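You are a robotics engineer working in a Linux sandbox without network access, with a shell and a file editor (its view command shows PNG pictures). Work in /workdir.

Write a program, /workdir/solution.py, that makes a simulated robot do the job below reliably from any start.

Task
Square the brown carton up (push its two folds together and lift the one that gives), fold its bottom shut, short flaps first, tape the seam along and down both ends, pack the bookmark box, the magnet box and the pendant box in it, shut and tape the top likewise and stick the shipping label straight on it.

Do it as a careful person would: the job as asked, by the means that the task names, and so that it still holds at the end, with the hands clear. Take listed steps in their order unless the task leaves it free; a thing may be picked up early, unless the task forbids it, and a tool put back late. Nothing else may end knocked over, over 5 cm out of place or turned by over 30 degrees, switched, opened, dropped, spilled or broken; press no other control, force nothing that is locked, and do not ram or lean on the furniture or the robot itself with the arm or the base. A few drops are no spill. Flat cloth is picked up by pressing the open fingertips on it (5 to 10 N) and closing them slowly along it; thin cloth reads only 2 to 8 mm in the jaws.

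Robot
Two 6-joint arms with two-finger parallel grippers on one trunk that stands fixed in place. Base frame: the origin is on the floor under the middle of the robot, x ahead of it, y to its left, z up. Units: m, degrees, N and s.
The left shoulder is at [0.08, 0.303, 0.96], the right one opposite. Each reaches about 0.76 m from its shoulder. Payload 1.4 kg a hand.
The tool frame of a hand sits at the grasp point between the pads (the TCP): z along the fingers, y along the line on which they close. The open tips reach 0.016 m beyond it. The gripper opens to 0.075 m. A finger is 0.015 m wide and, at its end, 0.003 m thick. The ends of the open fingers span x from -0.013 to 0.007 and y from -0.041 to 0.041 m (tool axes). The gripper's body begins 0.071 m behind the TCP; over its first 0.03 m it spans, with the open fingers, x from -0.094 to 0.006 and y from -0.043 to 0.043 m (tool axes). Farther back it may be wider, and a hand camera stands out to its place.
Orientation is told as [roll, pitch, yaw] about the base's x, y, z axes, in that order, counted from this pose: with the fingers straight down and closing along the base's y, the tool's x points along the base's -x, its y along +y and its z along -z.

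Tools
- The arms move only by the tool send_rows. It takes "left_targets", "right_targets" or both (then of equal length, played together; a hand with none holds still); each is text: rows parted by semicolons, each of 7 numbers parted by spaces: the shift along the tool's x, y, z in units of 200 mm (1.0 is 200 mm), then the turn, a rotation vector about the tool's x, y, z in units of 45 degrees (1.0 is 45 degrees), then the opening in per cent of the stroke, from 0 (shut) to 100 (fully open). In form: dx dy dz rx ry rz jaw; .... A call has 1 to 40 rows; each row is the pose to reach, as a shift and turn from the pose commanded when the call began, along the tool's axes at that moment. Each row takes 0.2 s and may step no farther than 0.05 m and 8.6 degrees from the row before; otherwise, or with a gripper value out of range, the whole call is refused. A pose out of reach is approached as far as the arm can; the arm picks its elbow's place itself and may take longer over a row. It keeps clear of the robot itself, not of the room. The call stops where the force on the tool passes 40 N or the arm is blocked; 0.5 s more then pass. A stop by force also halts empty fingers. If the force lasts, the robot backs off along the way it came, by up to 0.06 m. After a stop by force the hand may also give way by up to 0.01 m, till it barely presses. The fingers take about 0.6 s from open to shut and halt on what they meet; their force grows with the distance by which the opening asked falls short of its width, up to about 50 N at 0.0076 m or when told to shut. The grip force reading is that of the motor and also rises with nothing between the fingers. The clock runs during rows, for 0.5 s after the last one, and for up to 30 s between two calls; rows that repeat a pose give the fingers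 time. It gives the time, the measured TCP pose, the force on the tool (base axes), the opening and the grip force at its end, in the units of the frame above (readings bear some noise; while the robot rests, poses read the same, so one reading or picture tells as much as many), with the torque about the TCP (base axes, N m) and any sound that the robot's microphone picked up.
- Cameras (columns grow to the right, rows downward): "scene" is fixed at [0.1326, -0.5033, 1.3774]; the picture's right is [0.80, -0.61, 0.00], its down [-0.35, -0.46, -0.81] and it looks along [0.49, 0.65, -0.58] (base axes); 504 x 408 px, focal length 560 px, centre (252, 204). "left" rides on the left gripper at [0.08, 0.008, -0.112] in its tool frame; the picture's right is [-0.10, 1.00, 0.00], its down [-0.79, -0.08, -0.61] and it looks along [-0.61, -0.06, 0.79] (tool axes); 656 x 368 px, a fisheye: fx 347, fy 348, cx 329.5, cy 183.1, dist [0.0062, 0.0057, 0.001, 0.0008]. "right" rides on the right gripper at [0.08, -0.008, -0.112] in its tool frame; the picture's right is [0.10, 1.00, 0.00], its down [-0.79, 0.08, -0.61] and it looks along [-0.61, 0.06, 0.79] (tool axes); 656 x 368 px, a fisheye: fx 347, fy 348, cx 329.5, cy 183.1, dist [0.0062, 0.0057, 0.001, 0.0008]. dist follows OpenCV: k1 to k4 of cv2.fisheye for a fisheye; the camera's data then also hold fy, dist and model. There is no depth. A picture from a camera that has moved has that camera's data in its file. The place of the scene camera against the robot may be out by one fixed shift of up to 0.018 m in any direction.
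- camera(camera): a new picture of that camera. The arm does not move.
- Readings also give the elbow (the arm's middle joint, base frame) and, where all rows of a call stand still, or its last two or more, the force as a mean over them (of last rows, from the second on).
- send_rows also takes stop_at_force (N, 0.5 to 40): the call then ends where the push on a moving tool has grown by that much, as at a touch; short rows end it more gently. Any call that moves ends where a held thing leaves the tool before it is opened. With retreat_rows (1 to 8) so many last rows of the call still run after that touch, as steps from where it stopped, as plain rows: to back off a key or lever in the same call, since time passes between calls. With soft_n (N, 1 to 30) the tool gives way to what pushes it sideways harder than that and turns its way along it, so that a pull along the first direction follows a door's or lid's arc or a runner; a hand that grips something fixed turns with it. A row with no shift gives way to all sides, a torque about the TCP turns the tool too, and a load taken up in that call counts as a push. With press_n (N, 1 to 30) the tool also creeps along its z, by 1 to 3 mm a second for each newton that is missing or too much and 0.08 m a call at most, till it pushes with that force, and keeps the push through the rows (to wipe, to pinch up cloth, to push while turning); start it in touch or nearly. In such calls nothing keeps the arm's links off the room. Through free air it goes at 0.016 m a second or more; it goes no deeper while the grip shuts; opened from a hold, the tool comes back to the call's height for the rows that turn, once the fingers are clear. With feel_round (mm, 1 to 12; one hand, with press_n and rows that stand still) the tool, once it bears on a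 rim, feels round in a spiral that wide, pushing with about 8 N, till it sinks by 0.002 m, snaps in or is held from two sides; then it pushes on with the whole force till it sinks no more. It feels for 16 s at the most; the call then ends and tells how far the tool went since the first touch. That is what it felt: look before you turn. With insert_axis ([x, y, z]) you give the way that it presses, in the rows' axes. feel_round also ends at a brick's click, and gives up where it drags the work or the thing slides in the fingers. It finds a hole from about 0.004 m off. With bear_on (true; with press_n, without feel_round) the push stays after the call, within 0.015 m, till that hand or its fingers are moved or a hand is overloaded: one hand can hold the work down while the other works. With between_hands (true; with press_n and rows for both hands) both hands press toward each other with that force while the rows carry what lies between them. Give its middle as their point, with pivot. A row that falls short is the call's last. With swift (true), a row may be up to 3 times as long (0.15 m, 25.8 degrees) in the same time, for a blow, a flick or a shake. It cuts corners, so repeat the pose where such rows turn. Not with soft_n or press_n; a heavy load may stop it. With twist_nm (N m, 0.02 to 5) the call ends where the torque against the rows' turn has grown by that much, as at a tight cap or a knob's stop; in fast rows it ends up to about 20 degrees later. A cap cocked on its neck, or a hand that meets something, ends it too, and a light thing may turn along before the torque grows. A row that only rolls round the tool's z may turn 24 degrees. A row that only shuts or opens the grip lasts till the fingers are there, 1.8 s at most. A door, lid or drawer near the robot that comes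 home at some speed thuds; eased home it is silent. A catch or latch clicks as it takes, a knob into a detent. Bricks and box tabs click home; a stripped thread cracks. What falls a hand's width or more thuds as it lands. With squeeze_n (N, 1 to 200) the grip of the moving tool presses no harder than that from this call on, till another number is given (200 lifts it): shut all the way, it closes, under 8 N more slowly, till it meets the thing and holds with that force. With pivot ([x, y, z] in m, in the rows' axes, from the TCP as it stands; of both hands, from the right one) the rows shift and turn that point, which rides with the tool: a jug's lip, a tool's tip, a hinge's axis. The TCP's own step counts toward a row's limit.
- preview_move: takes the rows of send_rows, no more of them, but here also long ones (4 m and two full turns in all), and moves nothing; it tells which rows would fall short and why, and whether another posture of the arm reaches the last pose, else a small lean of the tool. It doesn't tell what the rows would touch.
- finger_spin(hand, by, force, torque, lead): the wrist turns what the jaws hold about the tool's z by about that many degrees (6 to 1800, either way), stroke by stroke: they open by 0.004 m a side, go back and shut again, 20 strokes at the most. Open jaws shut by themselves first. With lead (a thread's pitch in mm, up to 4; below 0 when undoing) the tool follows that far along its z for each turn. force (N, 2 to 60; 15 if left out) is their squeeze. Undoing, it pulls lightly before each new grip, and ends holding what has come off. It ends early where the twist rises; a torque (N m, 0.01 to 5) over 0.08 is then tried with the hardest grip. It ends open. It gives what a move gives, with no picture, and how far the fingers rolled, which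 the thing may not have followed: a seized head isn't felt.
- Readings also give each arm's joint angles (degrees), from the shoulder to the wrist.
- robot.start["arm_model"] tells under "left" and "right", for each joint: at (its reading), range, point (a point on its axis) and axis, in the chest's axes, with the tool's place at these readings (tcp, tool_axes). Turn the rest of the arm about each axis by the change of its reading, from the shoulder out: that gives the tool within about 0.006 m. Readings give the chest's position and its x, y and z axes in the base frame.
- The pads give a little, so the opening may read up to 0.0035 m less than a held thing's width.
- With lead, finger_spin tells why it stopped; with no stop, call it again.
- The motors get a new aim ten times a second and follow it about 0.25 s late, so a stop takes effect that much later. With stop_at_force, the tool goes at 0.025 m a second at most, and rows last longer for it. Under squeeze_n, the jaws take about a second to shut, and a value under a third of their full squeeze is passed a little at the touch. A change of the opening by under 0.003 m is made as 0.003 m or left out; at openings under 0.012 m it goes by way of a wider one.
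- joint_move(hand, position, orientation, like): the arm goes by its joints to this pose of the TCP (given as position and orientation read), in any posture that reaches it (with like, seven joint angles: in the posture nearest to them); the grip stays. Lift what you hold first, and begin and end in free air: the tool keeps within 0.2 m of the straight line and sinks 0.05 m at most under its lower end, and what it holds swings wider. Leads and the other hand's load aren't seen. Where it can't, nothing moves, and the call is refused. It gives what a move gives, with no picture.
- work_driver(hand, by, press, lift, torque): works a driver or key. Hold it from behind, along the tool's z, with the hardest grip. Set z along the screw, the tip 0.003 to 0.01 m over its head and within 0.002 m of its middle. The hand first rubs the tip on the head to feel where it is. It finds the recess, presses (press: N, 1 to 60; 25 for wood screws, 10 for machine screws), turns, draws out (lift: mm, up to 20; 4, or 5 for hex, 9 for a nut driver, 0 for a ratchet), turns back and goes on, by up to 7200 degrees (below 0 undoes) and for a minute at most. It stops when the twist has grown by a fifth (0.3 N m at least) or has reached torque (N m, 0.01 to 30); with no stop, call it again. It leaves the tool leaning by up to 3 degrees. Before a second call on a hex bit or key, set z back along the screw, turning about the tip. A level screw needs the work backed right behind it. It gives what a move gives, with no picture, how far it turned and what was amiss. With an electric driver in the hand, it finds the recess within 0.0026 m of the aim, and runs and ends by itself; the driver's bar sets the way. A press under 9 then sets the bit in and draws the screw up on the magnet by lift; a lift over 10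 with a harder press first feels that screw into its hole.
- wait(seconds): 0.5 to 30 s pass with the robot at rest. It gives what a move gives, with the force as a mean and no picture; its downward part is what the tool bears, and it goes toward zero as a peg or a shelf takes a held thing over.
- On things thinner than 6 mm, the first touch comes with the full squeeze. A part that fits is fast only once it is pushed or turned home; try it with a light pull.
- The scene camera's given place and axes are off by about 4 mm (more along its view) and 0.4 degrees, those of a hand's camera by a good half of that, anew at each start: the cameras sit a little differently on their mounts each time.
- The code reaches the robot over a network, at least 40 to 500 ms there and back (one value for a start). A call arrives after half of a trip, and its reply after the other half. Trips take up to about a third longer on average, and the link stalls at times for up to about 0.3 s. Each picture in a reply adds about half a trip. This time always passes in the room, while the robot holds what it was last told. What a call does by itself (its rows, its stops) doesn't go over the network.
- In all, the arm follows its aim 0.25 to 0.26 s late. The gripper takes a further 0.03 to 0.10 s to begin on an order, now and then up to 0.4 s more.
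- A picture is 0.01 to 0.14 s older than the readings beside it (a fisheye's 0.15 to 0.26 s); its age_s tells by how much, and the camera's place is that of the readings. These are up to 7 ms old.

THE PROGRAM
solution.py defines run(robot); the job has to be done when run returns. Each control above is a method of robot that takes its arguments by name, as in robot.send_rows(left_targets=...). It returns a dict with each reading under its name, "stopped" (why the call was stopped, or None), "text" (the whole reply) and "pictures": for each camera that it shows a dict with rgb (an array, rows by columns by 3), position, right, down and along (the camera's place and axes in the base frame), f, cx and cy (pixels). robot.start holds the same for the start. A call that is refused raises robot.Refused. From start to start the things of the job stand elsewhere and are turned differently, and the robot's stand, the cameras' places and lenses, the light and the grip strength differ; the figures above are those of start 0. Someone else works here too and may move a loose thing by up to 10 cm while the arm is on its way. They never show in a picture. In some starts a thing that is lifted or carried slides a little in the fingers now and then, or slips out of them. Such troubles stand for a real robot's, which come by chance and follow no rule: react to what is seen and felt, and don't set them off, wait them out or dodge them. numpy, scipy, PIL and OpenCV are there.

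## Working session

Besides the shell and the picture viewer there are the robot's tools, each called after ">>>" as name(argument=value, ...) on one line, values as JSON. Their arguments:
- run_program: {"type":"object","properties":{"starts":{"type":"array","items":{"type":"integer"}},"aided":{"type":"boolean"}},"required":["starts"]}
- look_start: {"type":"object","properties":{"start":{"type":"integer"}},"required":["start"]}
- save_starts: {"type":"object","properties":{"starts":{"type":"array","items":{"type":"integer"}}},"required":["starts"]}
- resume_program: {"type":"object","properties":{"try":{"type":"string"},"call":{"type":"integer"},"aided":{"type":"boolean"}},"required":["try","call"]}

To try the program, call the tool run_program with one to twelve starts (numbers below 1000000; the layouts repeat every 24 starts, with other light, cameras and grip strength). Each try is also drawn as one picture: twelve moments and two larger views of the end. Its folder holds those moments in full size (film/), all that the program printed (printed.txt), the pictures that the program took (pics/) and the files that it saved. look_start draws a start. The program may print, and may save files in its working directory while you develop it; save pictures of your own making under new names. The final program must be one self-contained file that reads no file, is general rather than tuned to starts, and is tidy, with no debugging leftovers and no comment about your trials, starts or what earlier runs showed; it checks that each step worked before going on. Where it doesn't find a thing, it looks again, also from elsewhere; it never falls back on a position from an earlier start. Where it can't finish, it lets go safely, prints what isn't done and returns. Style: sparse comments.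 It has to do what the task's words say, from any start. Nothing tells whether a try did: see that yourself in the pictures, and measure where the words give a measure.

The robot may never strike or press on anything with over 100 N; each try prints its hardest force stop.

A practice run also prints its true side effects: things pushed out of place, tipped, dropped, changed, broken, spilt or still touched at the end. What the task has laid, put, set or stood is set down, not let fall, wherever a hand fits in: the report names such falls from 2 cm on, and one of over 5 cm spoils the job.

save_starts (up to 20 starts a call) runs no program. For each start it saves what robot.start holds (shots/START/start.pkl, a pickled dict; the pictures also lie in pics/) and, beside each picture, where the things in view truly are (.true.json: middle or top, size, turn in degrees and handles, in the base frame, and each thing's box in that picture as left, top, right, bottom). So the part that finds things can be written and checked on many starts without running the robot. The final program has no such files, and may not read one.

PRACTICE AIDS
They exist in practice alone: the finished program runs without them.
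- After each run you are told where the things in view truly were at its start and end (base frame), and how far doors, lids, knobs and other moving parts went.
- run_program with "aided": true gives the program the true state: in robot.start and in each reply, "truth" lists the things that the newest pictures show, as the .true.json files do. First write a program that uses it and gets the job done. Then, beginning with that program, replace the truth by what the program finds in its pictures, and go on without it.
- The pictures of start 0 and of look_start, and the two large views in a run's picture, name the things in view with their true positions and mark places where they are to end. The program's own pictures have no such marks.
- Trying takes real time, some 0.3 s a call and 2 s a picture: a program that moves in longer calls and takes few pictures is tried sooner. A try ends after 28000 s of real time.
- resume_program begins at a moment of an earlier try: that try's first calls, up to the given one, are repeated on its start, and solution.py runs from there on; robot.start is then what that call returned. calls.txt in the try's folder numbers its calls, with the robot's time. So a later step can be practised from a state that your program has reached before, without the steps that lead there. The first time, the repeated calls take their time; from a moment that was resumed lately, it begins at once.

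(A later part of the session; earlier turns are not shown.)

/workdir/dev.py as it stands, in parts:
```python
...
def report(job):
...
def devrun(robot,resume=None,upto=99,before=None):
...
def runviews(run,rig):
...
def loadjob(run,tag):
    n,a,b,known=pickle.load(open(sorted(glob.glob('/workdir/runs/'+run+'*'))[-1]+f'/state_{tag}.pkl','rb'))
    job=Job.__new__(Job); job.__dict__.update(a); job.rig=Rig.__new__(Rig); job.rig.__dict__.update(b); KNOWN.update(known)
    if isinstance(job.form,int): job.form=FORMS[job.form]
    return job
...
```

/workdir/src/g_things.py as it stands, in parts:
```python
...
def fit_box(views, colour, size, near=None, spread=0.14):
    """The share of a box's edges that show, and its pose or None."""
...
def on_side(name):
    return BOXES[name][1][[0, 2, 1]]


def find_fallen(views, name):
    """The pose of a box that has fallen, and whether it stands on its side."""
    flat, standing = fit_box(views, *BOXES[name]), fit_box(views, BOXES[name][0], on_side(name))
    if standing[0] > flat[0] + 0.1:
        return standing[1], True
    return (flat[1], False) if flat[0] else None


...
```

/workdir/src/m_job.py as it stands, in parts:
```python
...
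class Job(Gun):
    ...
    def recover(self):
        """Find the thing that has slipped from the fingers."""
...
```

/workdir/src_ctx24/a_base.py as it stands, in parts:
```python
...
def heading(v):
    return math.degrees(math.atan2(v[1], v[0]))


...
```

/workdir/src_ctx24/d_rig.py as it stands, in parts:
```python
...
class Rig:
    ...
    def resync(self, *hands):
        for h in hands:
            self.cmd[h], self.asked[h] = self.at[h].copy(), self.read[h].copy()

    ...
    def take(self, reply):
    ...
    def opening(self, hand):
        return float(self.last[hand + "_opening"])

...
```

```bash
cd /workdir && cat > t131.py <<'E'
from dev import *
job=loadjob('119_start1089','6')
named=dict(runviews('119_start1089',job.rig))
for k in ('394_right','397_right','409_right','412_right','415_right','418_right','421_right'):
    for name in ('bookmark',):
        t=time.time(); f=find_fallen([named[k]],name)
        print(k,name,f and (f[0][:3,3],round(heading(f[0][:3,0])),f[1]),'%.1f'%(time.time()-t))
import io,contextlib
ks=[k for k in named if int(k.split('_')[0])<70]
for name in BOXES:
    out=[]
    for k in ks:
        with contextlib.redirect_stdout(io.StringIO()):
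            a,b=fit_box([named[k]],*BOXES[name]),fit_box([named[k]],BOXES[name][0],on_side(name))
        if a[0] or b[0]: out.append('%.2f/%.2f'%(a[0],b[0]))
    print(name,*out)
E
python3 t131.py 2>&1 | cut -c1-260
```

```text
      box purple [0.15  0.022 0.045] 1 0.27 [111.    1.5   0. ] 0.36 0.00
394_right bookmark None 0.3
      box purple [0.15  0.045 0.022] 1 0.68 [ 0.  3. -1.] 1.00 0.67
      box purple [0.15  0.022 0.045] 1 0.65 [6. 3. 0.] 0.43 0.53
397_right bookmark (array([0.519, 0.159, 0.74 ]), 89, False) 0.3
      box purple [0.15  0.045 0.022] 1 0.59 [-12.   0.   1.] 0.46 0.67
      box purple [0.15  0.022 0.045] 1 0.80 [-19.5   0.    2. ] 0.87 0.97
409_right bookmark (array([ 0.549, -0.332,  0.74 ]), 170, True) 0.3
412_right bookmark None 0.2
      box purple [0.15  0.045 0.022] 1 0.82 [0. 6. 0.] 0.41 0.67
      box purple [0.15  0.022 0.045] 1 0.87 [0. 0. 2.] 0.99 0.97
415_right bookmark (array([ 0.554, -0.335,  0.74 ]), 170, True) 0.3
      box purple [0.15  0.045 0.022] 1 0.56 [-3.  -1.5 -1. ] 0.21 0.58
      box purple [0.15  0.022 0.045] 1 0.96 [0.  1.5 2. ] 1.00 0.98
418_right bookmark (array([ 0.549, -0.339,  0.74 ]), 170, True) 0.3
      box purple [0.15  0.045 0.022] 1 0.43 [-12.   10.5 -23. ] 0.14 0.40
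      box purple [0.15  0.022 0.045] 1 0.68 [13.5  0.   2. ] 1.00 0.68
421_right bookmark (array([ 0.557, -0.333,  0.74 ]), 171, True) 0.3
bookmark 0.00/1.02 0.75/0.58 1.00/0.78 1.01/0.84 1.00/0.60 1.07/0.54 1.00/0.86
magnet 1.00/0.61 1.00/0.56 1.02/0.00 1.05/0.82 1.00/0.53 1.00/0.00 1.00/0.50 0.99/0.57 1.00/0.00 1.00/0.00 0.98/0.00 0.46/0.00 1.00/0.70
pendant 0.66/0.00 0.99/0.46 0.88/0.72 0.96/0.48 1.00/0.57 1.00/0.85 1.00/0.62 1.00/0.00 1.00/0.53 0.97/0.49
```

```bash
cd /workdir && sed -n 1,60p src/d_rig.py
```

```text
# ---------------------------------------------------------------- motion

SHORT_ROW = re.compile(r"(left|right) hand out of reach.*?row (\d+).*?short by ([\d.]+) m and ([\d.]+) deg")


class Rig:
    """Both arms, moved by absolute poses."""

    def __init__(self, robot):
        self.robot = robot
        self.cmd, self.asked, self.at, self.read, self.cast = {}, {}, {}, {}, {}
        self.offset = {h: np.zeros((2, 6)) for h in HANDS}
        self.mount = {c: np.eye(4) for c in HANDS + ("scene",)}
        self.held, self.gentle, self.heard = dict.fromkeys(HANDS, 0.0), set(), ""
        self.take(robot.start)
        self.resync(*HANDS)
        self.jaw = {h: self.opening(h) for h in HANDS}

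    def resync(self, *hands):
        for h in hands:
            self.cmd[h], self.asked[h] = self.at[h].copy(), self.read[h].copy()

    def corrected(self, hand, T, sign=1.0):
        """The true pose for a read one, or (sign -1) the pose to ask for."""
        q = solve_arm(hand, T)[0]
        fixed, sag = self.offset[hand]
        return arm_frames(hand, q + sign * (fixed + sag * levers(hand, q)))[-1] @ inv(arm_frames(hand, q)[-1]) @ T

    def recount(self):
        self.cmd = {h: self.corrected(h, self.asked[h]) for h in HANDS}
        self.take(self.last)

    def take(self, reply):
        if "left_position" in reply:
            self.last = reply
            self.heard += str(reply.get("heard") or "")
            for h in HANDS:
                self.read[h] = pose(reply[h + "_position"], from_rpy(reply[h + "_orientation"]))
                self.at[h] = self.corrected(h, self.read[h])
        return reply

    def opening(self, hand):
        return float(self.last[hand + "_opening"])

    def check_grips(self):
        for h, width in self.held.items():
            if self.jaw[h] == 0 and self.opening(h) < max(width - 0.005, width / 3):
                self.held[h] = 0.0
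                self.resync(*HANDS)
                raise Slipped(f"the {h} hand has lost its load")

    def force(self, hand):
        return np.array(self.last[hand + "_force"], float)

    def look(self, camera, data=None):
        if data is None:
            data = self.robot.camera(camera=camera)["pictures"][camera]
        view = View(data, self.cast.get(camera))
        self.cast.setdefault(camera, view.cast)
        view.name, view.given, view.read = camera, view.T.copy(), self.read.get(camera)
```

```bash
cd /workdir && cat > solution.py <<'E'
import sys; sys.path.insert(0,'/workdir')
from dev import *
def run(robot):
    def before(job):
        rig=job.rig; rig.take(robot.start); rig.resync(*HANDS); rig.jaw={h:rig.opening(h) for h in HANDS}; rig.jaw['right']=0.0; rig.gentle.add('right')
        job.carried=('right','bookmark',job.boxes.pop('bookmark'),None)
        job.recover(); report(job)
    devrun(robot,('119_start1089','6'),9,before)
E
```

```text
(no output)
```

>>> resume_program(try="119_start1089", call=373, aided=true)

```text
start 1089: the program ran to its end; ended at 948 s after 116 calls; force stops 0; side effects: none; picture: runs/121_start1089/film.png
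truly, at the start (base frame, m): bookmark box middle [0.528, 0.163, 0.751], turned 90.0 degrees; brown carton inside top [0.487, -0.165, 0.818], turned -94.0 degrees; magnet box middle [0.43, 0.071, 0.755], turned -69.0 degrees; pendant box middle [0.714, -0.157, 0.757], turned -85.0 degrees; shipping label middle [0.685, 0.11, 0.815], turned -90.0 degrees; brown carton left bottom flap middle [0.449, -0.127, 0.748], turned to 0.0 degrees (shut 90.0, open 0.0); brown carton front bottom flap middle [0.443, -0.162, 0.742], turned to 0.0 degrees (shut 90.0, open 0.0); brown carton back bottom flap middle [0.433, -0.312, 0.751], turned to 0.0 degrees (shut 90.0, open 0.0); brown carton left wall middle [0.534, -0.133, 0.748], turned to 2.0 degrees (shut 90.0, open 0.0); brown carton back wall middle [0.522, -0.317, 0.751], turned to 178.0 degrees (shut 90.0, open 0.0); brown carton left top flap middle [0.619, -0.138, 0.748], turned to 0.0 degrees (shut 90.0, open 0.0); brown carton front top flap middle [0.62, -0.174, 0.742], turned to 0.0 degrees (shut 90.0, open 0.0); brown carton back top flap middle [0.61, -0.323, 0.751], turned to 0.0 degrees (shut 90.0, open 0.0)
truly, at the end (base frame, m): brown carton middle [0.588, -0.132, 0.792], turned -88.0 degrees; bookmark box middle [0.559, -0.139, 0.758], turned 94.0 degrees; brown carton inside top [0.511, -0.135, 0.748], turned -88.0 degrees; magnet box middle [0.494, -0.141, 0.762], turned -88.0 degrees; pendant box middle [0.5, -0.131, 0.794], turned -177.0 degrees; shipping label middle [0.685, 0.11, 0.815], turned -90.0 degrees; brown carton front top flap middle [0.588, -0.132, 0.881], turned to -0.3 degrees (shut 90.0, open 0.0); brown carton left top flap middle [0.507, -0.027, 0.877], turned to 0.0 degrees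 (shut 90.0, open 0.0); brown carton back top flap middle [0.436, -0.145, 0.881], turned to 1.1 degrees (shut 90.0, open 0.0); brown carton right top flap middle [0.516, -0.25, 0.877], turned to -0.0 degrees (shut 90.0, open 0.0); brown carton left wall middle [0.507, -0.027, 0.792], turned to 87.4 degrees (shut 90.0, open 0.0); brown carton back wall middle [0.435, -0.145, 0.792], turned to 92.6 degrees (shut 90.0, open 0.0); brown carton right wall middle [0.516, -0.25, 0.792], turned to 87.4 degrees (shut 90.0, open 0.0); brown carton left bottom flap middle [0.51, -0.065, 0.746], turned to 90.0 degrees (shut 90.0, open 0.0); brown carton front bottom flap middle [0.55, -0.134, 0.742], turned to 90.3 degrees (shut 90.0, open 0.0); brown carton back bottom flap middle [0.473, -0.143, 0.742], turned to 90.3 degrees (shut 90.0, open 0.0)
truly, parts that move: brown carton left bottom flap turns from 90 (shut) to 0 (open) degrees: 0 at the start, 0 to 155.1 on the way, 90 at the end; brown carton front bottom flap turns from 90 (shut) to 0 (open) degrees: 0 at the start, 0 to 90.5 on the way, 90.3 at the end; brown carton back bottom flap turns from 90 (shut) to 0 (open) degrees: 0 at the start, 0 to 90.4 on the way, 90.3 at the end; brown carton left wall turns from 90 (shut) to 0 (open) degrees: 2 at the start, 2 to 135 on the way, 87.4 at the end; brown carton back wall turns from 90 (shut) to 0 (open) degrees: 178 at the start, 45 to 178 on the way, 92.6 at the end; brown carton left top flap turns from 90 (shut) to 0 (open) degrees: 0 at the start, 0 to 0 on the way, 0 at the end; brown carton front top flap turns from 90 (shut) to 0 (open) degrees: 0 at the start, -0.4 to 1.7 on the way, -0.3 at the end; brown carton back top flap turns from 90 (shut) to 0 (open)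 degrees: 0 at the start, -0.2 to 2.1 on the way, 1.1 at the end
```

```bash
cd /workdir && head -24 runs/121_start1089/log.txt | cut -c1-200; python3 build.py; wc solution.py; cp solution.py real_122.py
```

```text
      inside bookmark 0.00
      inside bookmark 0.00
      box purple [0.15  0.045 0.022] 1 0.81 [0.  7.5 2. ] 0.40 0.66
      box purple [0.15  0.022 0.045] 1 0.87 [0. 0. 2.] 0.96 0.98
   tipping (-1, 'right', 60, 35, 1) 0.003960148610792472
      box purple [0.15  0.045 0.022] 1 0.97 [-1.5  0.   1. ] 1.00 0.70
      box purple [0.15  0.022 0.045] 1 0.69 [-10.5   0.  -12. ] 0.23 0.46
   carton true-in-frame [-8.  9. 52.] yaw 1.1 z-axis [-1.   -0.07  0.  ] kb=90 fb=90 lb=92 lW=87 rb=90 | m -9 -7 -1.2 | p -7 -1 1.0 | b -15 -7 -1.0 | gun -30 -9 -2.0
-- 7 packing the bookmark box 13:14:37
      fit right [-0.5 -1.  -0.   0.  -1.8] 0.74
      box purple [0.15  0.045 0.022] 1 0.97 [0. 0. 2.] 1.00 0.69
      box purple [0.15  0.045 0.022] 1 0.94 [ 4.5 -1.5  1. ] 1.00 0.69
[#387 740s] pick bookmark (0, 12, 0.0) | r p=[ 0.542 -0.378  0.768] e=[-0. -1.  3.] F=[-0.3 -0.5  0.5] o=69.1
      box purple [0.15  0.045 0.022] 1 0.91 [ 3.  -1.5  0. ] 1.00 0.64
[#398 763s] pick bookmark (0, -7, 0.012) | r p=[ 0.561 -0.371  0.768] e=[-1. -1.  3.] F=[-1.2  0.8  0.8] o=69.1
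[#402 787s] seat | r p=[ 0.539 -0.162  0.78 ] e=[-1.  0.  1.] F=[-0.5 -0.7  0.9] o=44.1
      inside bookmark 0.37
   carton true-in-frame [-9. 13. 52.] yaw -0.6 z-axis [-1.   -0.04  0.  ] kb=90 fb=90 lb=90 lW=87 rb=90 | m -9 -7 -1.2 | p -7 -1 1.0 | gun -30 -9 -2.0
   cpu 2
== 7 done at call 409, 797 s
-- 8 packing the magnet box 13:15:58
      fit right [-2.   3.6 -1.9  0.  -1.3] 0.75
      box teal [0.1   0.052 0.03 ] 1 0.57 [-19.5   1.5   2. ] 0.98 0.40
      sidestep 1528.5169677734375 -1.734723475976807e-17
unused []
undefined []
  local unused way {'hand'}
2856 lines; longest 143
  2856  18109 142368 solution.py
```

>>> run_program(starts=[111,112,113,114,115,116,117,118,119,120], aided=false)

```text
start 111: the program ran to its end; ended at 1089 s after 527 calls; force stops 0; side effects: none; picture: runs/122_start111/film.png
truly, at the start (base frame, m): brown carton middle [0.369, -0.098, 0.742], turned -69.0 degrees; bookmark box middle [0.422, 0.183, 0.751], turned -93.0 degrees; brown carton inside top [0.327, -0.113, 0.818], turned -69.0 degrees; magnet box middle [0.28, 0.183, 0.755], turned 173.0 degrees; pendant box middle [0.547, 0.006, 0.757], turned 54.0 degrees; shipping label middle [0.525, 0.185, 0.815], turned -85.0 degrees; brown carton left bottom flap middle [0.277, -0.095, 0.748], turned to 0.0 degrees (shut 90.0, open 0.0); brown carton front bottom flap middle [0.286, -0.129, 0.742], turned to 0.0 degrees (shut 90.0, open 0.0); brown carton left wall middle [0.357, -0.065, 0.748], turned to 2.0 degrees (shut 90.0, open 0.0); brown carton left top flap middle [0.436, -0.035, 0.748], turned to 0.0 degrees (shut 90.0, open 0.0); brown carton front top flap middle [0.452, -0.066, 0.742], turned to 0.0 degrees (shut 90.0, open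 0.0); brown carton back bottom flap middle [0.339, -0.269, 0.751], turned to 0.0 degrees (shut 90.0, open 0.0); brown carton back wall middle [0.422, -0.238, 0.751], turned to 178.0 degrees (shut 90.0, open 0.0); label feeder middle [0.551, 0.188, 0.777], turned -85.0 degrees; brown carton right bottom flap middle [0.355, -0.301, 0.744], turned to -0.0 degrees (shut 90.0, open 0.0); brown carton right wall middle [0.435, -0.271, 0.744], turned to 2.0 degrees (shut 90.0, open 0.0)
truly, at the end (base frame, m): brown carton middle [0.502, -0.136, 0.792], turned -89.0 degrees; shipping label middle [0.401, -0.147, 0.845], turned -178.0 degrees; brown carton right top flap middle [0.426, -0.214, 0.839], turned to 90.0 degrees (shut 90.0, open 0.0); brown carton back top flap middle [0.387, -0.144, 0.843], turned to 90.3 degrees (shut 90.0, open 0.0); brown carton right wall middle [0.428, -0.252, 0.792], turned to 87.8 degrees (shut 90.0, open 0.0); brown carton front top flap middle [0.464, -0.137, 0.843], turned to 89.8 degrees (shut 90.0, open 0.0); brown carton back wall middle [0.349, -0.145, 0.792], turned to 92.2 degrees (shut 90.0, open 0.0); brown carton left top flap middle [0.425, -0.067, 0.835], turned to 95.9 degrees (shut 90.0, open 0.0); label feeder middle [0.551, 0.188, 0.777], turned -85.0 degrees; red tape gun middle [0.447, -0.435, 0.769], turned -6.0 degrees; brown carton left wall middle [0.423, -0.029, 0.792], turned to 87.8 degrees (shut 90.0, open 0.0)
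truly, parts that move: brown carton left bottom flap turns from 90 (shut) to 0 (open) degrees: 0 at the start, 0 to 155.6 on the way, 89.7 at the end; brown carton front bottom flap turns from 90 (shut) to 0 (open) degrees: 0 at the start, 0 to 90.4 on the way, 90 at the end; brown carton left wall turns from 90 (shut) to 0 (open) degrees: 2 at the start, 2 to 135 on the way, 87.8 at the end; brown carton left top flap turns from 90 (shut) to 0 (open) degrees: 0 at the start, 0 to 157.5 on the way, 95.9 at the end; brown carton front top flap turns from 90 (shut) to 0 (open) degrees: 0 at the start, -0.1 to 89.9 on the way, 89.8 at the end; brown carton back bottom flap turns from 90 (shut) to 0 (open) degrees: 0 at the start, 0 to 90.3 on the way, 90 at the end; brown carton back wall turns from 90 (shut) to 0 (open) degrees: 178 at the start, 45 to 178 on the way, 92.2 at the end; brown carton right bottom flap turns from 90 (shut) to 0 (open) degrees: -0 at the start, -0 to 145.7 on the way, 89.7 at the end

start 112: the program ran to its end; ended at 1138 s after 542 calls; force stops 0; side effects: none; picture: runs/122_start112/film.png
truly, at the start (base frame, m): bookmark box middle [0.525, 0.204, 0.751], turned 79.0 degrees; brown carton inside top [0.465, -0.039, 0.818], turned -111.0 degrees; magnet box middle [0.408, 0.182, 0.755], turned 73.0 degrees; pendant box middle [0.696, -0.126, 0.757], turned -119.0 degrees; shipping label middle [0.657, 0.132, 0.815], turned -103.0 degrees; brown carton back bottom flap middle [0.369, -0.162, 0.751], turned to 0.0 degrees (shut 90.0, open 0.0); brown carton left bottom flap middle [0.44, 0.009, 0.748], turned to 0.0 degrees (shut 90.0, open 0.0); brown carton right bottom flap middle [0.36, -0.196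, 0.744], turned to -0.0 degrees (shut 90.0, open 0.0); brown carton front bottom flap middle [0.423, -0.023, 0.742], turned to 0.0 degrees (shut 90.0, open 0.0); brown carton back wall middle [0.451, -0.195, 0.751], turned to 178.0 degrees (shut 90.0, open 0.0); brown carton right wall middle [0.439, -0.227, 0.744], turned to 2.0 degrees (shut 90.0, open 0.0); brown carton left wall middle [0.519, -0.022, 0.748], turned to 2.0 degrees (shut 90.0, open 0.0); brown carton back top flap middle [0.534, -0.227, 0.751], turned to 0.0 degrees (shut 90.0, open 0.0); brown carton right top flap middle [0.518, -0.258, 0.744], turned to -0.0 degrees (shut 90.0, open 0.0); brown carton left top flap middle [0.598, -0.053, 0.748], turned to 0.0 degrees (shut 90.0, open 0.0); brown carton front top flap middle [0.589, -0.087, 0.742], turned to 0.0 degrees (shut 90.0, open 0.0)
truly, at the end (base frame, m): brown carton middle [0.544, -0.145, 0.792], turned -92.0 degrees; shipping label middle [0.436, -0.148, 0.845], turned 179.0 degrees; brown carton right top flap middle [0.463, -0.218, 0.839], turned to 90.0 degrees (shut 90.0, open 0.0); brown carton back top flap middle [0.428, -0.145, 0.843], turned to 90.3 degrees (shut 90.0, open 0.0); brown carton right wall middle [0.462, -0.256, 0.792], turned to 88.0 degrees (shut 90.0, open 0.0); brown carton front top flap middle [0.505, -0.143, 0.843], turned to 90.1 degrees (shut 90.0, open 0.0); brown carton back wall middle [0.39, -0.144, 0.792], turned to 92.0 degrees (shut 90.0, open 0.0); brown carton left top flap middle [0.471, -0.07, 0.835], turned to 96.0 degrees (shut 90.0, open 0.0); brown carton left wall middle [0.471, -0.032, 0.792], turned to 88.0 degrees (shut 90.0, open 0.0); red tape gun middle [0.6, -0.427, 0.769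], turned 1.0 degrees; label feeder middle [0.682, 0.126, 0.777], turned -103.0 degrees
truly, parts that move: brown carton back bottom flap turns from 90 (shut) to 0 (open) degrees: 0 at the start, 0 to 90.4 on the way, 90 at the end; brown carton left bottom flap turns from 90 (shut) to 0 (open) degrees: 0 at the start, 0 to 157.8 on the way, 89.7 at the end; brown carton right bottom flap turns from 90 (shut) to 0 (open) degrees: -0 at the start, -0 to 146.6 on the way, 89.8 at the end; brown carton front bottom flap turns from 90 (shut) to 0 (open) degrees: 0 at the start, 0 to 90.5 on the way, 90 at the end; brown carton back wall turns from 90 (shut) to 0 (open) degrees: 178 at the start, 45 to 178 on the way, 92 at the end; brown carton right wall turns from 90 (shut) to 0 (open) degrees: 2 at the start, 2 to 92.5 on the way, 88 at the end; brown carton left wall turns from 90 (shut) to 0 (open) degrees: 2 at the start, 2 to 135 on the way, 88 at the end; brown carton back top flap turns from 90 (shut) to 0 (open) degrees: 0 at the start, 0 to 90.3 on the way, 90.3 at the end

start 113: the program ran to its end; ended at 1090 s after 531 calls; force stops 0; side effects: none; picture: runs/122_start113/film.png
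truly, at the start (base frame, m): bookmark box middle [0.521, 0.255, 0.751], turned 140.0 degrees; brown carton inside top [0.466, -0.11, 0.818], turned -125.0 degrees; magnet box middle [0.355, 0.126, 0.755], turned 80.0 degrees; pendant box middle [0.461, 0.125, 0.757], turned 95.0 degrees; shipping label middle [0.611, 0.096, 0.815], turned -97.0 degrees; brown carton back bottom flap middle [0.344, -0.207, 0.751], turned to 0.0 degrees (shut 90.0, open 0.0); brown carton right bottom flap middle [0.327, -0.238, 0.744], turned to -0.0 degrees (shut 90.0, open 0.0); brown carton front bottom flap middle [0.43, -0.085, 0.742], turned to 0.0 degrees (shut 90.0, open 0.0); brown carton left bottom flap middle [0.453, -0.059, 0.748], turned to 0.0 degrees (shut 90.0, open 0.0); brown carton back wall middle [0.416, -0.259, 0.751], turned to 178.0 degrees (shut 90.0, open 0.0); brown carton right wall middle [0.396, -0.288, 0.744], turned to 2.0 degrees (shut 90.0, open 0.0); brown carton left wall middle [0.523, -0.107, 0.748], turned to 2.0 degrees (shut 90.0, open 0.0); brown carton back top flap middle [0.489, -0.31, 0.751], turned to 0.0 degrees (shut 90.0, open 0.0); brown carton right top flap middle [0.465, -0.336, 0.744], turned to -0.0 degrees (shut 90.0, open 0.0); brown carton front top flap middle [0.575, -0.187, 0.742], turned to 0.0 degrees (shut 90.0, open 0.0); label feeder middle [0.637, 0.092, 0.777], turned -97.0 degrees
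truly, at the end (base frame, m): brown carton middle [0.512, -0.127, 0.792], turned -90.0 degrees; shipping label middle [0.403, -0.126, 0.845], turned -180.0 degrees; brown carton right top flap middle [0.434, -0.202, 0.839], turned to 90.0 degrees (shut 90.0, open 0.0); brown carton back top flap middle [0.396, -0.129, 0.843], turned to 90.3 degrees (shut 90.0, open 0.0); brown carton right wall middle [0.434, -0.24, 0.792], turned to 88.8 degrees (shut 90.0, open 0.0); brown carton front top flap middle [0.473, -0.127, 0.843], turned to 90.2 degrees (shut 90.0, open 0.0); brown carton back wall middle [0.358, -0.129, 0.792], turned to 91.2 degrees (shut 90.0, open 0.0); brown carton left top flap middle [0.436, -0.054, 0.834], turned to 97.2 degrees (shut 90.0, open 0.0); brown carton left wall middle [0.435, -0.016, 0.792], turned to 88.8 degrees (shut 90.0, open 0.0); red tape gun middle [0.548, -0.477, 0.769], turned 5.0 degrees; label feeder middle [0.637, 0.092, 0.777], turned -97.0 degrees
truly, parts that move: brown carton back bottom flap turns from 90 (shut) to 0 (open) degrees: 0 at the start, 0 to 90.4 on the way, 90 at the end; brown carton right bottom flap turns from 90 (shut) to 0 (open) degrees: -0 at the start, -0 to 148.5 on the way, 89.7 at the end; brown carton front bottom flap turns from 90 (shut) to 0 (open) degrees: 0 at the start, 0 to 90.6 on the way, 90 at the end; brown carton left bottom flap turns from 90 (shut) to 0 (open) degrees: 0 at the start, 0 to 157.4 on the way, 89.7 at the end; brown carton back wall turns from 90 (shut) to 0 (open) degrees: 178 at the start, 45 to 178 on the way, 91.2 at the end; brown carton right wall turns from 90 (shut) to 0 (open) degrees: 2 at the start, 2 to 135 on the way, 88.8 at the end; brown carton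 left wall turns from 90 (shut) to 0 (open) degrees: 2 at the start, 2 to 135 on the way, 88.8 at the end; brown carton back top flap turns from 90 (shut) to 0 (open) degrees: 0 at the start, 0 to 90.4 on the way, 90.3 at the end

start 114: the program ran to its end; ended at 1043 s after 487 calls; force stops 0; side effects: none; picture: runs/122_start114/film.png
truly, at the start (base frame, m): brown carton middle [0.446, -0.099, 0.742], turned -74.0 degrees; bookmark box middle [0.443, 0.173, 0.751], turned 104.0 degrees; brown carton inside top [0.404, -0.111, 0.818], turned -74.0 degrees; magnet box middle [0.319, 0.195, 0.755], turned -89.0 degrees; pendant box middle [0.604, 0.066, 0.757], turned -29.0 degrees; shipping label middle [0.591, 0.194, 0.815], turned -93.0 degrees; brown carton left bottom flap middle [0.355, -0.089, 0.748], turned to 0.0 degrees (shut 90.0, open 0.0); brown carton front bottom flap middle [0.361, -0.124, 0.742], turned to 0.0 degrees (shut 90.0, open 0.0); brown carton left wall middle [0.437, -0.065, 0.748], turned to 2.0 degrees (shut 90.0, open 0.0); brown carton back bottom flap middle [0.403, -0.267, 0.751], turned to 0.0 degrees (shut 90.0, open 0.0); brown carton left top flap middle [0.518, -0.041, 0.748], turned to 0.0 degrees (shut 90.0, open 0.0); brown carton back wall middle [0.488, -0.243, 0.751], turned to 178.0 degrees (shut 90.0, open 0.0); brown carton front top flap middle [0.532, -0.074, 0.742], turned to 0.0 degrees (shut 90.0, open 0.0); label feeder middle [0.617, 0.192, 0.777], turned -93.0 degrees; brown carton back top flap middle [0.574, -0.218, 0.751], turned to 0.0 degrees (shut 90.0, open 0.0)
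truly, at the end (base frame, m): shipping label middle [0.403, -0.145, 0.845], turned 177.0 degrees; brown carton right top flap middle [0.421, -0.213, 0.839], turned to 90.0 degrees (shut 90.0, open 0.0); brown carton back top flap middle [0.39, -0.14, 0.843], turned to 90.3 degrees (shut 90.0, open 0.0); brown carton right wall middle [0.419, -0.251, 0.792], turned to 87.5 degrees (shut 90.0, open 0.0); brown carton front top flap middle [0.467, -0.14, 0.843], turned to 90.0 degrees (shut 90.0, open 0.0); brown carton back wall middle [0.351, -0.137, 0.792], turned to 92.5 degrees (shut 90.0, open 0.0); brown carton left top flap middle [0.436, -0.066, 0.836], turned to 94.8 degrees (shut 90.0, open 0.0); brown carton left wall middle [0.437, -0.028, 0.792], turned to 87.5 degrees (shut 90.0, open 0.0); red tape gun middle [0.482, -0.489, 0.769], turned 18.0 degrees; label feeder middle [0.617, 0.192, 0.777], turned -93.0 degrees
truly, parts that move: brown carton left bottom flap turns from 90 (shut) to 0 (open) degrees: 0 at the start, 0 to 155.3 on the way, 89.7 at the end; brown carton front bottom flap turns from 90 (shut) to 0 (open) degrees: 0 at the start, 0 to 90.3 on the way, 90 at the end; brown carton left wall turns from 90 (shut) to 0 (open) degrees: 2 at the start, 2 to 135 on the way, 87.5 at the end; brown carton back bottom flap turns from 90 (shut) to 0 (open) degrees: 0 at the start, 0 to 90.3 on the way, 90 at the end; brown carton left top flap turns from 90 (shut) to 0 (open) degrees: 0 at the start, 0 to 155.8 on the way, 94.8 at the end; brown carton back wall turns from 90 (shut) to 0 (open) degrees: 178 at the start, 45 to 178 on the way, 92.5 at the end; brown carton front top flap turns from 90 (shut) to 0 (open) degrees: 0 at the start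, -0.5 to 90.1 on the way, 90 at the end; brown carton back top flap turns from 90 (shut) to 0 (open) degrees: 0 at the start, 0 to 90.3 on the way, 90.3 at the end

start 115: the program ran to its end; ended at 1280 s after 507 calls; force stops 0; side effects: none; picture: runs/122_start115/film.png
truly, at the start (base frame, m): bookmark box middle [0.498, 0.222, 0.751], turned 97.0 degrees; brown carton inside top [0.39, -0.005, 0.818], turned -90.0 degrees; magnet box middle [0.325, 0.236, 0.755], turned -41.0 degrees; pendant box middle [0.606, 0.106, 0.757], turned 83.0 degrees; shipping label middle [0.585, 0.21, 0.815], turned -90.0 degrees; brown carton front bottom flap middle [0.346, -0.005, 0.742], turned to 0.0 degrees (shut 90.0, open 0.0); brown carton left bottom flap middle [0.35, 0.03, 0.748], turned to 0.0 degrees (shut 90.0, open 0.0); brown carton back bottom flap middle [0.346, -0.155, 0.751], turned to 0.0 degrees (shut 90.0, open 0.0); brown carton left wall middle [0.435, 0.03, 0.748], turned to 2.0 degrees (shut 90.0, open 0.0); brown carton right bottom flap middle [0.35, -0.19, 0.744], turned to -0.0 degrees (shut 90.0, open 0.0); brown carton back wall middle [0.435, -0.155, 0.751], turned to 178.0 degrees (shut 90.0, open 0.0); brown carton right wall middle [0.435, -0.19, 0.744], turned to 2.0 degrees (shut 90.0, open 0.0); brown carton left top flap middle [0.52, 0.03, 0.748], turned to 0.0 degrees (shut 90.0, open 0.0); brown carton front top flap middle [0.524, -0.005, 0.742], turned to 0.0 degrees (shut 90.0, open 0.0); brown carton back top flap middle [0.524, -0.155, 0.751], turned to 0.0 degrees (shut 90.0, open 0.0); label feeder middle [0.611, 0.21, 0.777], turned -90.0 degrees
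truly, at the end (base frame, m): brown carton middle [0.492, -0.133, 0.792], turned -91.0 degrees; shipping label middle [0.39, -0.14, 0.845], turned -180.0 degrees; brown carton right top flap middle [0.412, -0.207, 0.839], turned to 90.0 degrees (shut 90.0, open 0.0); brown carton back top flap middle [0.377, -0.136, 0.843], turned to 90.3 degrees (shut 90.0, open 0.0); brown carton right wall middle [0.413, -0.246, 0.792], turned to 87.8 degrees (shut 90.0, open 0.0); brown carton front top flap middle [0.454, -0.132, 0.843], turned to 90.3 degrees (shut 90.0, open 0.0); brown carton back wall middle [0.339, -0.135, 0.792], turned to 92.2 degrees (shut 90.0, open 0.0); brown carton left top flap middle [0.418, -0.06, 0.837], turned to 93.5 degrees (shut 90.0, open 0.0); red tape gun middle [0.486, -0.416, 0.769], turned 3.0 degrees; brown carton left wall middle [0.418, -0.022, 0.792], turned to 87.8 degrees (shut 90.0, open 0.0); label feeder middle [0.611, 0.21, 0.777], turned -90.0 degrees
truly, parts that move: brown carton front bottom flap turns from 90 (shut) to 0 (open) degrees: 0 at the start, 0 to 90.3 on the way, 90.3 at the end; brown carton left bottom flap turns from 90 (shut) to 0 (open) degrees: 0 at the start, 0 to 153.5 on the way, 89.7 at the end; brown carton back bottom flap turns from 90 (shut) to 0 (open) degrees: 0 at the start, 0 to 90.3 on the way, 90 at the end; brown carton left wall turns from 90 (shut) to 0 (open) degrees: 2 at the start, 2 to 135 on the way, 87.8 at the end; brown carton right bottom flap turns from 90 (shut) to 0 (open) degrees: -0 at the start, -0 to 148.1 on the way, 89.7 at the end; brown carton back wall turns from 90 (shut) to 0 (open) degrees: 178 at the start, 45 to 178 on the way, 92.2 at the end; brown carton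 right wall turns from 90 (shut) to 0 (open) degrees: 2 at the start, 2 to 92.6 on the way, 87.8 at the end; brown carton left top flap turns from 90 (shut) to 0 (open) degrees: 0 at the start, 0 to 153.8 on the way, 93.5 at the end

start 116: the program ran to its end; ended at 1083 s after 491 calls; force stops 0; side effects: none; picture: runs/122_start116/film.png
truly, at the start (base frame, m): brown carton middle [0.485, -0.005, 0.742], turned -90.0 degrees; bookmark box middle [0.432, 0.315, 0.751], turned 77.0 degrees; brown carton inside top [0.44, -0.005, 0.818], turned -90.0 degrees; magnet box middle [0.4, 0.18, 0.755], turned -6.0 degrees; pendant box middle [0.544, 0.267, 0.757], turned -76.0 degrees; shipping label middle [0.635, 0.21, 0.815], turned -90.0 degrees; brown carton back bottom flap middle [0.396, -0.155, 0.751], turned to 0.0 degrees (shut 90.0, open 0.0); brown carton front bottom flap middle [0.396, -0.005, 0.742], turned to 0.0 degrees (shut 90.0, open 0.0); brown carton left bottom flap middle [0.4, 0.03, 0.748], turned to 0.0 degrees (shut 90.0, open 0.0); brown carton back wall middle [0.485, -0.155, 0.751], turned to 178.0 degrees (shut 90.0, open 0.0); brown carton left wall middle [0.485, 0.03, 0.748], turned to 2.0 degrees (shut 90.0, open 0.0); brown carton back top flap middle [0.574, -0.155, 0.751], turned to 0.0 degrees (shut 90.0, open 0.0); brown carton front top flap middle [0.574, -0.005, 0.742], turned to 0.0 degrees (shut 90.0, open 0.0); brown carton left top flap middle [0.57, 0.03, 0.748], turned to 0.0 degrees (shut 90.0, open 0.0); label feeder middle [0.661, 0.21, 0.777], turned -90.0 degrees
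truly, at the end (base frame, m): brown carton middle [0.533, -0.118, 0.792], turned -90.0 degrees; shipping label middle [0.429, -0.124, 0.845], turned -180.0 degrees; brown carton right top flap middle [0.455, -0.195, 0.839], turned to 90.0 degrees (shut 90.0, open 0.0); brown carton back top flap middle [0.417, -0.125, 0.843], turned to 90.3 degrees (shut 90.0, open 0.0); brown carton right wall middle [0.457, -0.233, 0.792], turned to 87.6 degrees (shut 90.0, open 0.0); brown carton front top flap middle [0.494, -0.118, 0.843], turned to 90.2 degrees (shut 90.0, open 0.0); brown carton back wall middle [0.379, -0.125, 0.792], turned to 92.4 degrees (shut 90.0, open 0.0); brown carton left top flap middle [0.457, -0.047, 0.835], turned to 96.0 degrees (shut 90.0, open 0.0); red tape gun middle [0.537, -0.415, 0.769], turned 3.0 degrees; brown carton left wall middle [0.455, -0.009, 0.792], turned to 87.6 degrees (shut 90.0, open 0.0); label feeder middle [0.661, 0.21, 0.777], turned -90.0 degrees
truly, parts that move: brown carton back bottom flap turns from 90 (shut) to 0 (open) degrees: 0 at the start, 0 to 90.3 on the way, 90 at the end; brown carton front bottom flap turns from 90 (shut) to 0 (open) degrees: 0 at the start, 0 to 90.5 on the way, 90 at the end; brown carton left bottom flap turns from 90 (shut) to 0 (open) degrees: 0 at the start, 0 to 157.1 on the way, 89.7 at the end; brown carton back wall turns from 90 (shut) to 0 (open) degrees: 178 at the start, 45 to 178 on the way, 92.4 at the end; brown carton left wall turns from 90 (shut) to 0 (open) degrees: 2 at the start, 2 to 135 on the way, 87.6 at the end; brown carton back top flap turns from 90 (shut) to 0 (open) degrees: 0 at the start, 0 to 90.3 on the way, 90.3 at the end; brown carton front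 top flap turns from 90 (shut) to 0 (open) degrees: 0 at the start, -0.3 to 90.3 on the way, 90.2 at the end; brown carton left top flap turns from 90 (shut) to 0 (open) degrees: 0 at the start, 0 to 157.7 on the way, 96 at the end

start 117: the program ran to its end; ended at 1193 s after 500 calls; force stops 0; side effects: none; picture: runs/122_start117/film.png
truly, at the start (base frame, m): bookmark box middle [0.429, 0.165, 0.751], turned -74.0 degrees; brown carton inside top [0.369, -0.06, 0.818], turned -115.0 degrees; magnet box middle [0.31, 0.154, 0.755], turned -19.0 degrees; pendant box middle [0.591, -0.165, 0.757], turned 159.0 degrees; shipping label middle [0.534, 0.174, 0.815], turned -78.0 degrees; brown carton back bottom flap middle [0.265, -0.177, 0.751], turned to 0.0 degrees (shut 90.0, open 0.0); brown carton front bottom flap middle [0.329, -0.041, 0.742], turned to 0.0 degrees (shut 90.0, open 0.0); brown carton left bottom flap middle [0.348, -0.011, 0.748], turned to 0.0 degrees (shut 90.0, open 0.0); brown carton back wall middle [0.345, -0.215, 0.751], turned to 178.0 degrees (shut 90.0, open 0.0); brown carton left wall middle [0.425, -0.048, 0.748], turned to 2.0 degrees (shut 90.0, open 0.0); brown carton right wall middle [0.33, -0.247, 0.744], turned to 2.0 degrees (shut 90.0, open 0.0); brown carton back top flap middle [0.426, -0.253, 0.751], turned to 0.0 degrees (shut 90.0, open 0.0); brown carton front top flap middle [0.49, -0.118, 0.742], turned to 0.0 degrees (shut 90.0, open 0.0); brown carton left top flap middle [0.502, -0.084, 0.748], turned to 0.0 degrees (shut 90.0, open 0.0); label feeder middle [0.56, 0.18, 0.777], turned -78.0 degrees
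truly, at the end (base frame, m): brown carton middle [0.508, -0.127, 0.792], turned -92.0 degrees; shipping label middle [0.409, -0.128, 0.845], turned 180.0 degrees; brown carton right top flap middle [0.428, -0.202, 0.839], turned to 90.0 degrees (shut 90.0, open 0.0); brown carton back top flap middle [0.393, -0.131, 0.843], turned to 90.3 degrees (shut 90.0, open 0.0); brown carton right wall middle [0.428, -0.24, 0.792], turned to 87.4 degrees (shut 90.0, open 0.0); brown carton front top flap middle [0.47, -0.126, 0.843], turned to 90.2 degrees (shut 90.0, open 0.0); brown carton back wall middle [0.355, -0.13, 0.792], turned to 92.6 degrees (shut 90.0, open 0.0); brown carton left top flap middle [0.435, -0.055, 0.836], turned to 94.4 degrees (shut 90.0, open 0.0); label feeder middle [0.559, 0.18, 0.777], turned -78.0 degrees; brown carton left wall middle [0.434, -0.017, 0.792], turned to 87.4 degrees (shut 90.0, open 0.0); red tape gun middle [0.478, -0.56, 0.769], turned 2.0 degrees
truly, parts that move: brown carton back bottom flap turns from 90 (shut) to 0 (open) degrees: 0 at the start, -0.2 to 90.3 on the way, 90 at the end; brown carton front bottom flap turns from 90 (shut) to 0 (open) degrees: 0 at the start, -0.4 to 90.3 on the way, 90 at the end; brown carton left bottom flap turns from 90 (shut) to 0 (open) degrees: 0 at the start, 0 to 154.6 on the way, 89.7 at the end; brown carton back wall turns from 90 (shut) to 0 (open) degrees: 178 at the start, 45 to 178 on the way, 92.6 at the end; brown carton left wall turns from 90 (shut) to 0 (open) degrees: 2 at the start, 2 to 135 on the way, 87.4 at the end; brown carton right wall turns from 90 (shut) to 0 (open) degrees: 2 at the start, 2 to 92.6 on the way, 87.4 at the end; brown carton back top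 flap turns from 90 (shut) to 0 (open) degrees: 0 at the start, -0.1 to 90.3 on the way, 90.3 at the end; brown carton front top flap turns from 90 (shut) to 0 (open) degrees: 0 at the start, 0 to 90.3 on the way, 90.2 at the end

start 118: the program ran to its end; ended at 1818 s after 864 calls; force stops 0; side effects: none; picture: runs/122_start118/film.png
truly, at the start (base frame, m): bookmark box middle [0.544, -0.112, 0.751], turned 131.0 degrees; brown carton inside top [0.343, -0.35, 0.818], turned -135.0 degrees; magnet box middle [0.453, -0.155, 0.755], turned 74.0 degrees; pendant box middle [0.489, -0.544, 0.757], turned -113.0 degrees; shipping label middle [0.633, -0.336, 0.815], turned -135.0 degrees; brown carton front bottom flap middle [0.312, -0.319, 0.742], turned to 0.0 degrees (shut 90.0, open 0.0); brown carton left bottom flap middle [0.34, -0.297, 0.748], turned to 0.0 degrees (shut 90.0, open 0.0); brown carton back bottom flap middle [0.206, -0.425, 0.751], turned to 0.0 degrees (shut 90.0, open 0.0); brown carton left wall middle [0.4, -0.357, 0.748], turned to 2.0 degrees (shut 90.0, open 0.0); brown carton right bottom flap middle [0.184, -0.453, 0.744], turned to -0.0 degrees (shut 90.0, open 0.0); brown carton back wall middle [0.269, -0.488, 0.751], turned to 178.0 degrees (shut 90.0, open 0.0); brown carton right wall middle [0.244, -0.513, 0.744], turned to 2.0 degrees (shut 90.0, open 0.0); brown carton left top flap middle [0.46, -0.417, 0.748], turned to 0.0 degrees (shut 90.0, open 0.0); brown carton front top flap middle [0.438, -0.445, 0.742], turned to 0.0 degrees (shut 90.0, open 0.0); brown carton back top flap middle [0.332, -0.551, 0.751], turned to 0.0 degrees (shut 90.0, open 0.0); brown carton right top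 flap middle [0.304, -0.573, 0.744], turned to -0.0 degrees (shut 90.0, open 0.0)
truly, at the end (base frame, m): brown carton middle [0.42, -0.302, 0.792], turned -101.0 degrees; brown carton inside top [0.345, -0.287, 0.748], turned -101.0 degrees; shipping label middle [0.313, -0.283, 0.845], turned 169.0 degrees; brown carton right top flap middle [0.328, -0.363, 0.839], turned to 90.4 degrees (shut 90.0, open 0.0); brown carton right wall middle [0.322, -0.4, 0.792], turned to 87.5 degrees (shut 90.0, open 0.0); brown carton back top flap middle [0.306, -0.286, 0.843], turned to 90.3 degrees (shut 90.0, open 0.0); brown carton front top flap middle [0.383, -0.295, 0.843], turned to 90.2 degrees (shut 90.0, open 0.0); brown carton right bottom flap middle [0.328, -0.362, 0.745], turned to 89.7 degrees (shut 90.0, open 0.0); brown carton back wall middle [0.268, -0.279, 0.792], turned to 92.5 degrees (shut 90.0, open 0.0); brown carton left top flap middle [0.36, -0.218, 0.838], turned to 91.2 degrees (shut 90.0, open 0.0); brown carton left wall middle [0.366, -0.181, 0.792], turned to 87.5 degrees (shut 90.0, open 0.0); red tape gun middle [0.121, -0.71, 0.769], turned -43.0 degrees; leaflet middle [0.572, -0.727, 0.873], turned -135.0 degrees
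truly, parts that move: brown carton front bottom flap turns from 90 (shut) to 0 (open) degrees: 0 at the start, 0 to 90.4 on the way, 90 at the end; brown carton left bottom flap turns from 90 (shut) to 0 (open) degrees: 0 at the start, 0 to 151.9 on the way, 89.7 at the end; brown carton back bottom flap turns from 90 (shut) to 0 (open) degrees: 0 at the start, 0 to 90.4 on the way, 90 at the end; brown carton left wall turns from 90 (shut) to 0 (open) degrees: 2 at the start, 2 to 135 on the way, 87.5 at the end; brown carton right bottom flap turns from 90 (shut) to 0 (open) degrees: -0 at the start, -0 to 149.8 on the way, 89.7 at the end; brown carton back wall turns from 90 (shut) to 0 (open) degrees: 178 at the start, 45 to 178 on the way, 92.5 at the end; brown carton right wall turns from 90 (shut) to 0 (open) degrees: 2 at the start, 2 to 92.5 on the way, 87.5 at the end; brown carton left top flap turns from 90 (shut) to 0 (open) degrees: 0 at the start, 0 to 150.2 on the way, 91.2 at the end

start 119: the program ran to its end; ended at 1301 s after 519 calls; force stops 0; side effects: none; picture: runs/122_start119/film.png
truly, at the start (base frame, m): brown carton middle [0.471, -0.139, 0.742], turned -85.0 degrees; bookmark box middle [0.508, 0.138, 0.751], turned 102.0 degrees; brown carton inside top [0.426, -0.142, 0.818], turned -85.0 degrees; magnet box middle [0.399, 0.131, 0.755], turned -82.0 degrees; pendant box middle [0.64, -0.086, 0.757], turned 145.0 degrees; shipping label middle [0.681, 0.124, 0.815], turned -113.0 degrees; brown carton front bottom flap middle [0.382, -0.146, 0.742], turned to 0.0 degrees (shut 90.0, open 0.0); brown carton back bottom flap middle [0.395, -0.296, 0.751], turned to 0.0 degrees (shut 90.0, open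 0.0); brown carton left bottom flap middle [0.383, -0.111, 0.748], turned to 0.0 degrees (shut 90.0, open 0.0); brown carton right bottom flap middle [0.402, -0.33, 0.744], turned to -0.0 degrees (shut 90.0, open 0.0); brown carton back wall middle [0.484, -0.288, 0.751], turned to 178.0 degrees (shut 90.0, open 0.0); brown carton left wall middle [0.468, -0.104, 0.748], turned to 2.0 degrees (shut 90.0, open 0.0); brown carton right wall middle [0.487, -0.323, 0.744], turned to 2.0 degrees (shut 90.0, open 0.0); brown carton front top flap middle [0.559, -0.131, 0.742], turned to 0.0 degrees (shut 90.0, open 0.0); brown carton left top flap middle [0.553, -0.096, 0.748], turned to 0.0 degrees (shut 90.0, open 0.0); brown carton back top flap middle [0.572, -0.28, 0.751], turned to 0.0 degrees (shut 90.0, open 0.0)
truly, at the end (base frame, m): brown carton middle [0.532, -0.132, 0.792], turned -92.0 degrees; shipping label middle [0.425, -0.135, 0.845], turned 179.0 degrees; brown carton right top flap middle [0.45, -0.206, 0.839], turned to 90.0 degrees (shut 90.0, open 0.0); brown carton back top flap middle [0.416, -0.133, 0.843], turned to 90.3 degrees (shut 90.0, open 0.0); brown carton right wall middle [0.45, -0.244, 0.792], turned to 87.7 degrees (shut 90.0, open 0.0); brown carton front top flap middle [0.493, -0.13, 0.843], turned to 90.2 degrees (shut 90.0, open 0.0); brown carton back wall middle [0.378, -0.132, 0.792], turned to 92.3 degrees (shut 90.0, open 0.0); brown carton left top flap middle [0.459, -0.058, 0.836], turned to 94.7 degrees (shut 90.0, open 0.0); brown carton left wall middle [0.459, -0.02, 0.792], turned to 87.7 degrees (shut 90.0, open 0.0); red tape gun middle [0.555, -0.565, 0.769], turned -3.0 degrees; label feeder middle [0.705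, 0.114, 0.777], turned -113.0 degrees
truly, parts that move: brown carton front bottom flap turns from 90 (shut) to 0 (open) degrees: 0 at the start, 0 to 90.4 on the way, 90 at the end; brown carton back bottom flap turns from 90 (shut) to 0 (open) degrees: 0 at the start, 0 to 90.3 on the way, 90 at the end; brown carton left bottom flap turns from 90 (shut) to 0 (open) degrees: 0 at the start, 0 to 154.9 on the way, 89.7 at the end; brown carton right bottom flap turns from 90 (shut) to 0 (open) degrees: -0 at the start, -0 to 147.9 on the way, 89.7 at the end; brown carton back wall turns from 90 (shut) to 0 (open) degrees: 178 at the start, 45 to 178 on the way, 92.3 at the end; brown carton left wall turns from 90 (shut) to 0 (open) degrees: 2 at the start, 2 to 135 on the way, 87.7 at the end; brown carton right wall turns from 90 (shut) to 0 (open) degrees: 2 at the start, 2 to 92.6 on the way, 87.7 at the end; brown carton front top flap turns from 90 (shut) to 0 (open) degrees: 0 at the start, -0.1 to 90.3 on the way, 90.2 at the end

start 120: the program ran to its end; ended at 1267 s after 527 calls; force stops 0; side effects: none; picture: runs/122_start120/film.png
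truly, at the start (base frame, m): brown carton middle [0.449, 0.169, 0.742], turned -68.0 degrees; bookmark box middle [0.506, 0.342, 0.751], turned -5.0 degrees; brown carton inside top [0.408, 0.152, 0.818], turned -68.0 degrees; magnet box middle [0.456, 0.446, 0.755], turned 106.0 degrees; pendant box middle [0.677, 0.143, 0.757], turned -54.0 degrees; shipping label middle [0.638, 0.317, 0.815], turned -88.0 degrees; brown carton back bottom flap middle [0.424, -0.004, 0.751], turned to 0.0 degrees (shut 90.0, open 0.0); brown carton front bottom flap middle [0.367, 0.135, 0.742], turned to 0.0 degrees (shut 90.0, open 0.0); brown carton right bottom flap middle [0.441, -0.035, 0.744], turned to -0.0 degrees (shut 90.0, open 0.0); brown carton left bottom flap middle [0.357, 0.169, 0.748], turned to 0.0 degrees (shut 90.0, open 0.0); brown carton left wall middle [0.436, 0.201, 0.748], turned to 2.0 degrees (shut 90.0, open 0.0); brown carton back wall middle [0.506, 0.03, 0.751], turned to 178.0 degrees (shut 90.0, open 0.0); brown carton right wall middle [0.52, -0.003, 0.744], turned to 2.0 degrees (shut 90.0, open 0.0); brown carton left top flap middle [0.514, 0.234, 0.748], turned to 0.0 degrees (shut 90.0, open 0.0); brown carton front top flap middle [0.531, 0.203, 0.742], turned to 0.0 degrees (shut 90.0, open 0.0); brown carton back top flap middle [0.588, 0.064, 0.751], turned to 0.0 degrees (shut 90.0, open 0.0)
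truly, at the end (base frame, m): brown carton middle [0.542, -0.118, 0.792], turned -91.0 degrees; shipping label middle [0.438, -0.125, 0.845], turned -179.0 degrees; brown carton right top flap middle [0.462, -0.193, 0.839], turned to 90.0 degrees (shut 90.0, open 0.0); brown carton back top flap middle [0.426, -0.121, 0.843], turned to 90.3 degrees (shut 90.0, open 0.0); brown carton right wall middle [0.463, -0.231, 0.792], turned to 88.0 degrees (shut 90.0, open 0.0); brown carton front top flap middle [0.503, -0.117, 0.843], turned to 90.2 degrees (shut 90.0, open 0.0); brown carton back wall middle [0.388, -0.121, 0.792], turned to 92.0 degrees (shut 90.0, open 0.0); brown carton left top flap middle [0.467, -0.045, 0.834], turned to 98.1 degrees (shut 90.0, open 0.0); brown carton left wall middle [0.466, -0.007, 0.792], turned to 88.0 degrees (shut 90.0, open 0.0); label feeder middle [0.664, 0.318, 0.777], turned -88.0 degrees; red tape gun middle [0.637, -0.361, 0.769], turned 4.0 degrees
truly, parts that move: brown carton back bottom flap turns from 90 (shut) to 0 (open) degrees: 0 at the start, 0 to 90.3 on the way, 90 at the end; brown carton front bottom flap turns from 90 (shut) to 0 (open) degrees: 0 at the start, 0 to 90.5 on the way, 90 at the end; brown carton right bottom flap turns from 90 (shut) to 0 (open) degrees: -0 at the start, -0 to 145.4 on the way, 89.7 at the end; brown carton left bottom flap turns from 90 (shut) to 0 (open) degrees: 0 at the start, 0 to 157.4 on the way, 89.7 at the end; brown carton left wall turns from 90 (shut) to 0 (open) degrees: 2 at the start, 2 to 135 on the way, 88 at the end; brown carton back wall turns from 90 (shut) to 0 (open) degrees: 178 at the start, 45 to 178 on the way, 92 at the end; brown carton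 right wall turns from 90 (shut) to 0 (open) degrees: 2 at the start, 2 to 135 on the way, 88 at the end; brown carton left top flap turns from 90 (shut) to 0 (open) degrees: 0 at the start, 0 to 161.1 on the way, 98.1 at the end
```

```bash
cd /workdir && for s in 111 112 113 114 115 116 117 118 119 120; do echo "$s: $(cat runs/122_start$s/printed.txt | tr '\n' '|')"; done; cat ends.py; python3 ends.py 122 111 112 113 114 115
```

```text
111: 
112: 
113: 
114: 
115: 
116: 
117: 
118: 
119: 
120: 
# ends.py RUN : montage of the last views (packed inside, left end, right end, label) per start
import sys,glob,os,json,cv2,numpy as np
rows=[]
for d in sorted(glob.glob(f'/workdir/runs/{sys.argv[1]}_*')):
    if len(sys.argv)>2 and d.split('start')[1] not in sys.argv[2:]: continue
    fs=sorted(glob.glob(d+'/pics/*.png'),key=lambda f:int(os.path.basename(f).split('_')[0]))
    J={f:json.load(open(f[:-4]+'.json')) for f in fs}
    R=[f for f in fs if f.endswith('right.png')]; Lf=[f for f in fs if f.endswith('left.png')]
    def pair():
        for i in range(len(fs)-1,0,-1):
            a,b=fs[i-1],fs[i]
            if a in Lf and b in R and int(os.path.basename(b).split('_')[0])-int(os.path.basename(a).split('_')[0])<6: return a,b
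    inside=[f for f in R if J[f]['position'][2]>1.06 and np.hypot(J[f]['position'][0]-0.44,J[f]['position'][1]+0.135)<0.125 and int(os.path.basename(f).split('_')[0])>300]
    def yellow(f):
        h=cv2.cvtColor(cv2.imread(f),cv2.COLOR_BGR2HSV); return ((h[...,0]>130)&(h[...,0]<165)&(h[...,1]>90)).sum()>150
    inside=[f for f in inside if yellow(f)] or [R[0]]
    ims=[cv2.resize(cv2.imread(f),None,fx=0.6,fy=0.6,interpolation=cv2.INTER_AREA) for f in (inside[-1],*pair(),R[-1])]
    row=np.hstack(ims); cv2.putText(row,d.split('start')[1],(3,16),0,0.55,(0,255,255),2); rows.append(row)
cv2.imwrite('/workdir/v/m.png',np.vstack(rows))
```

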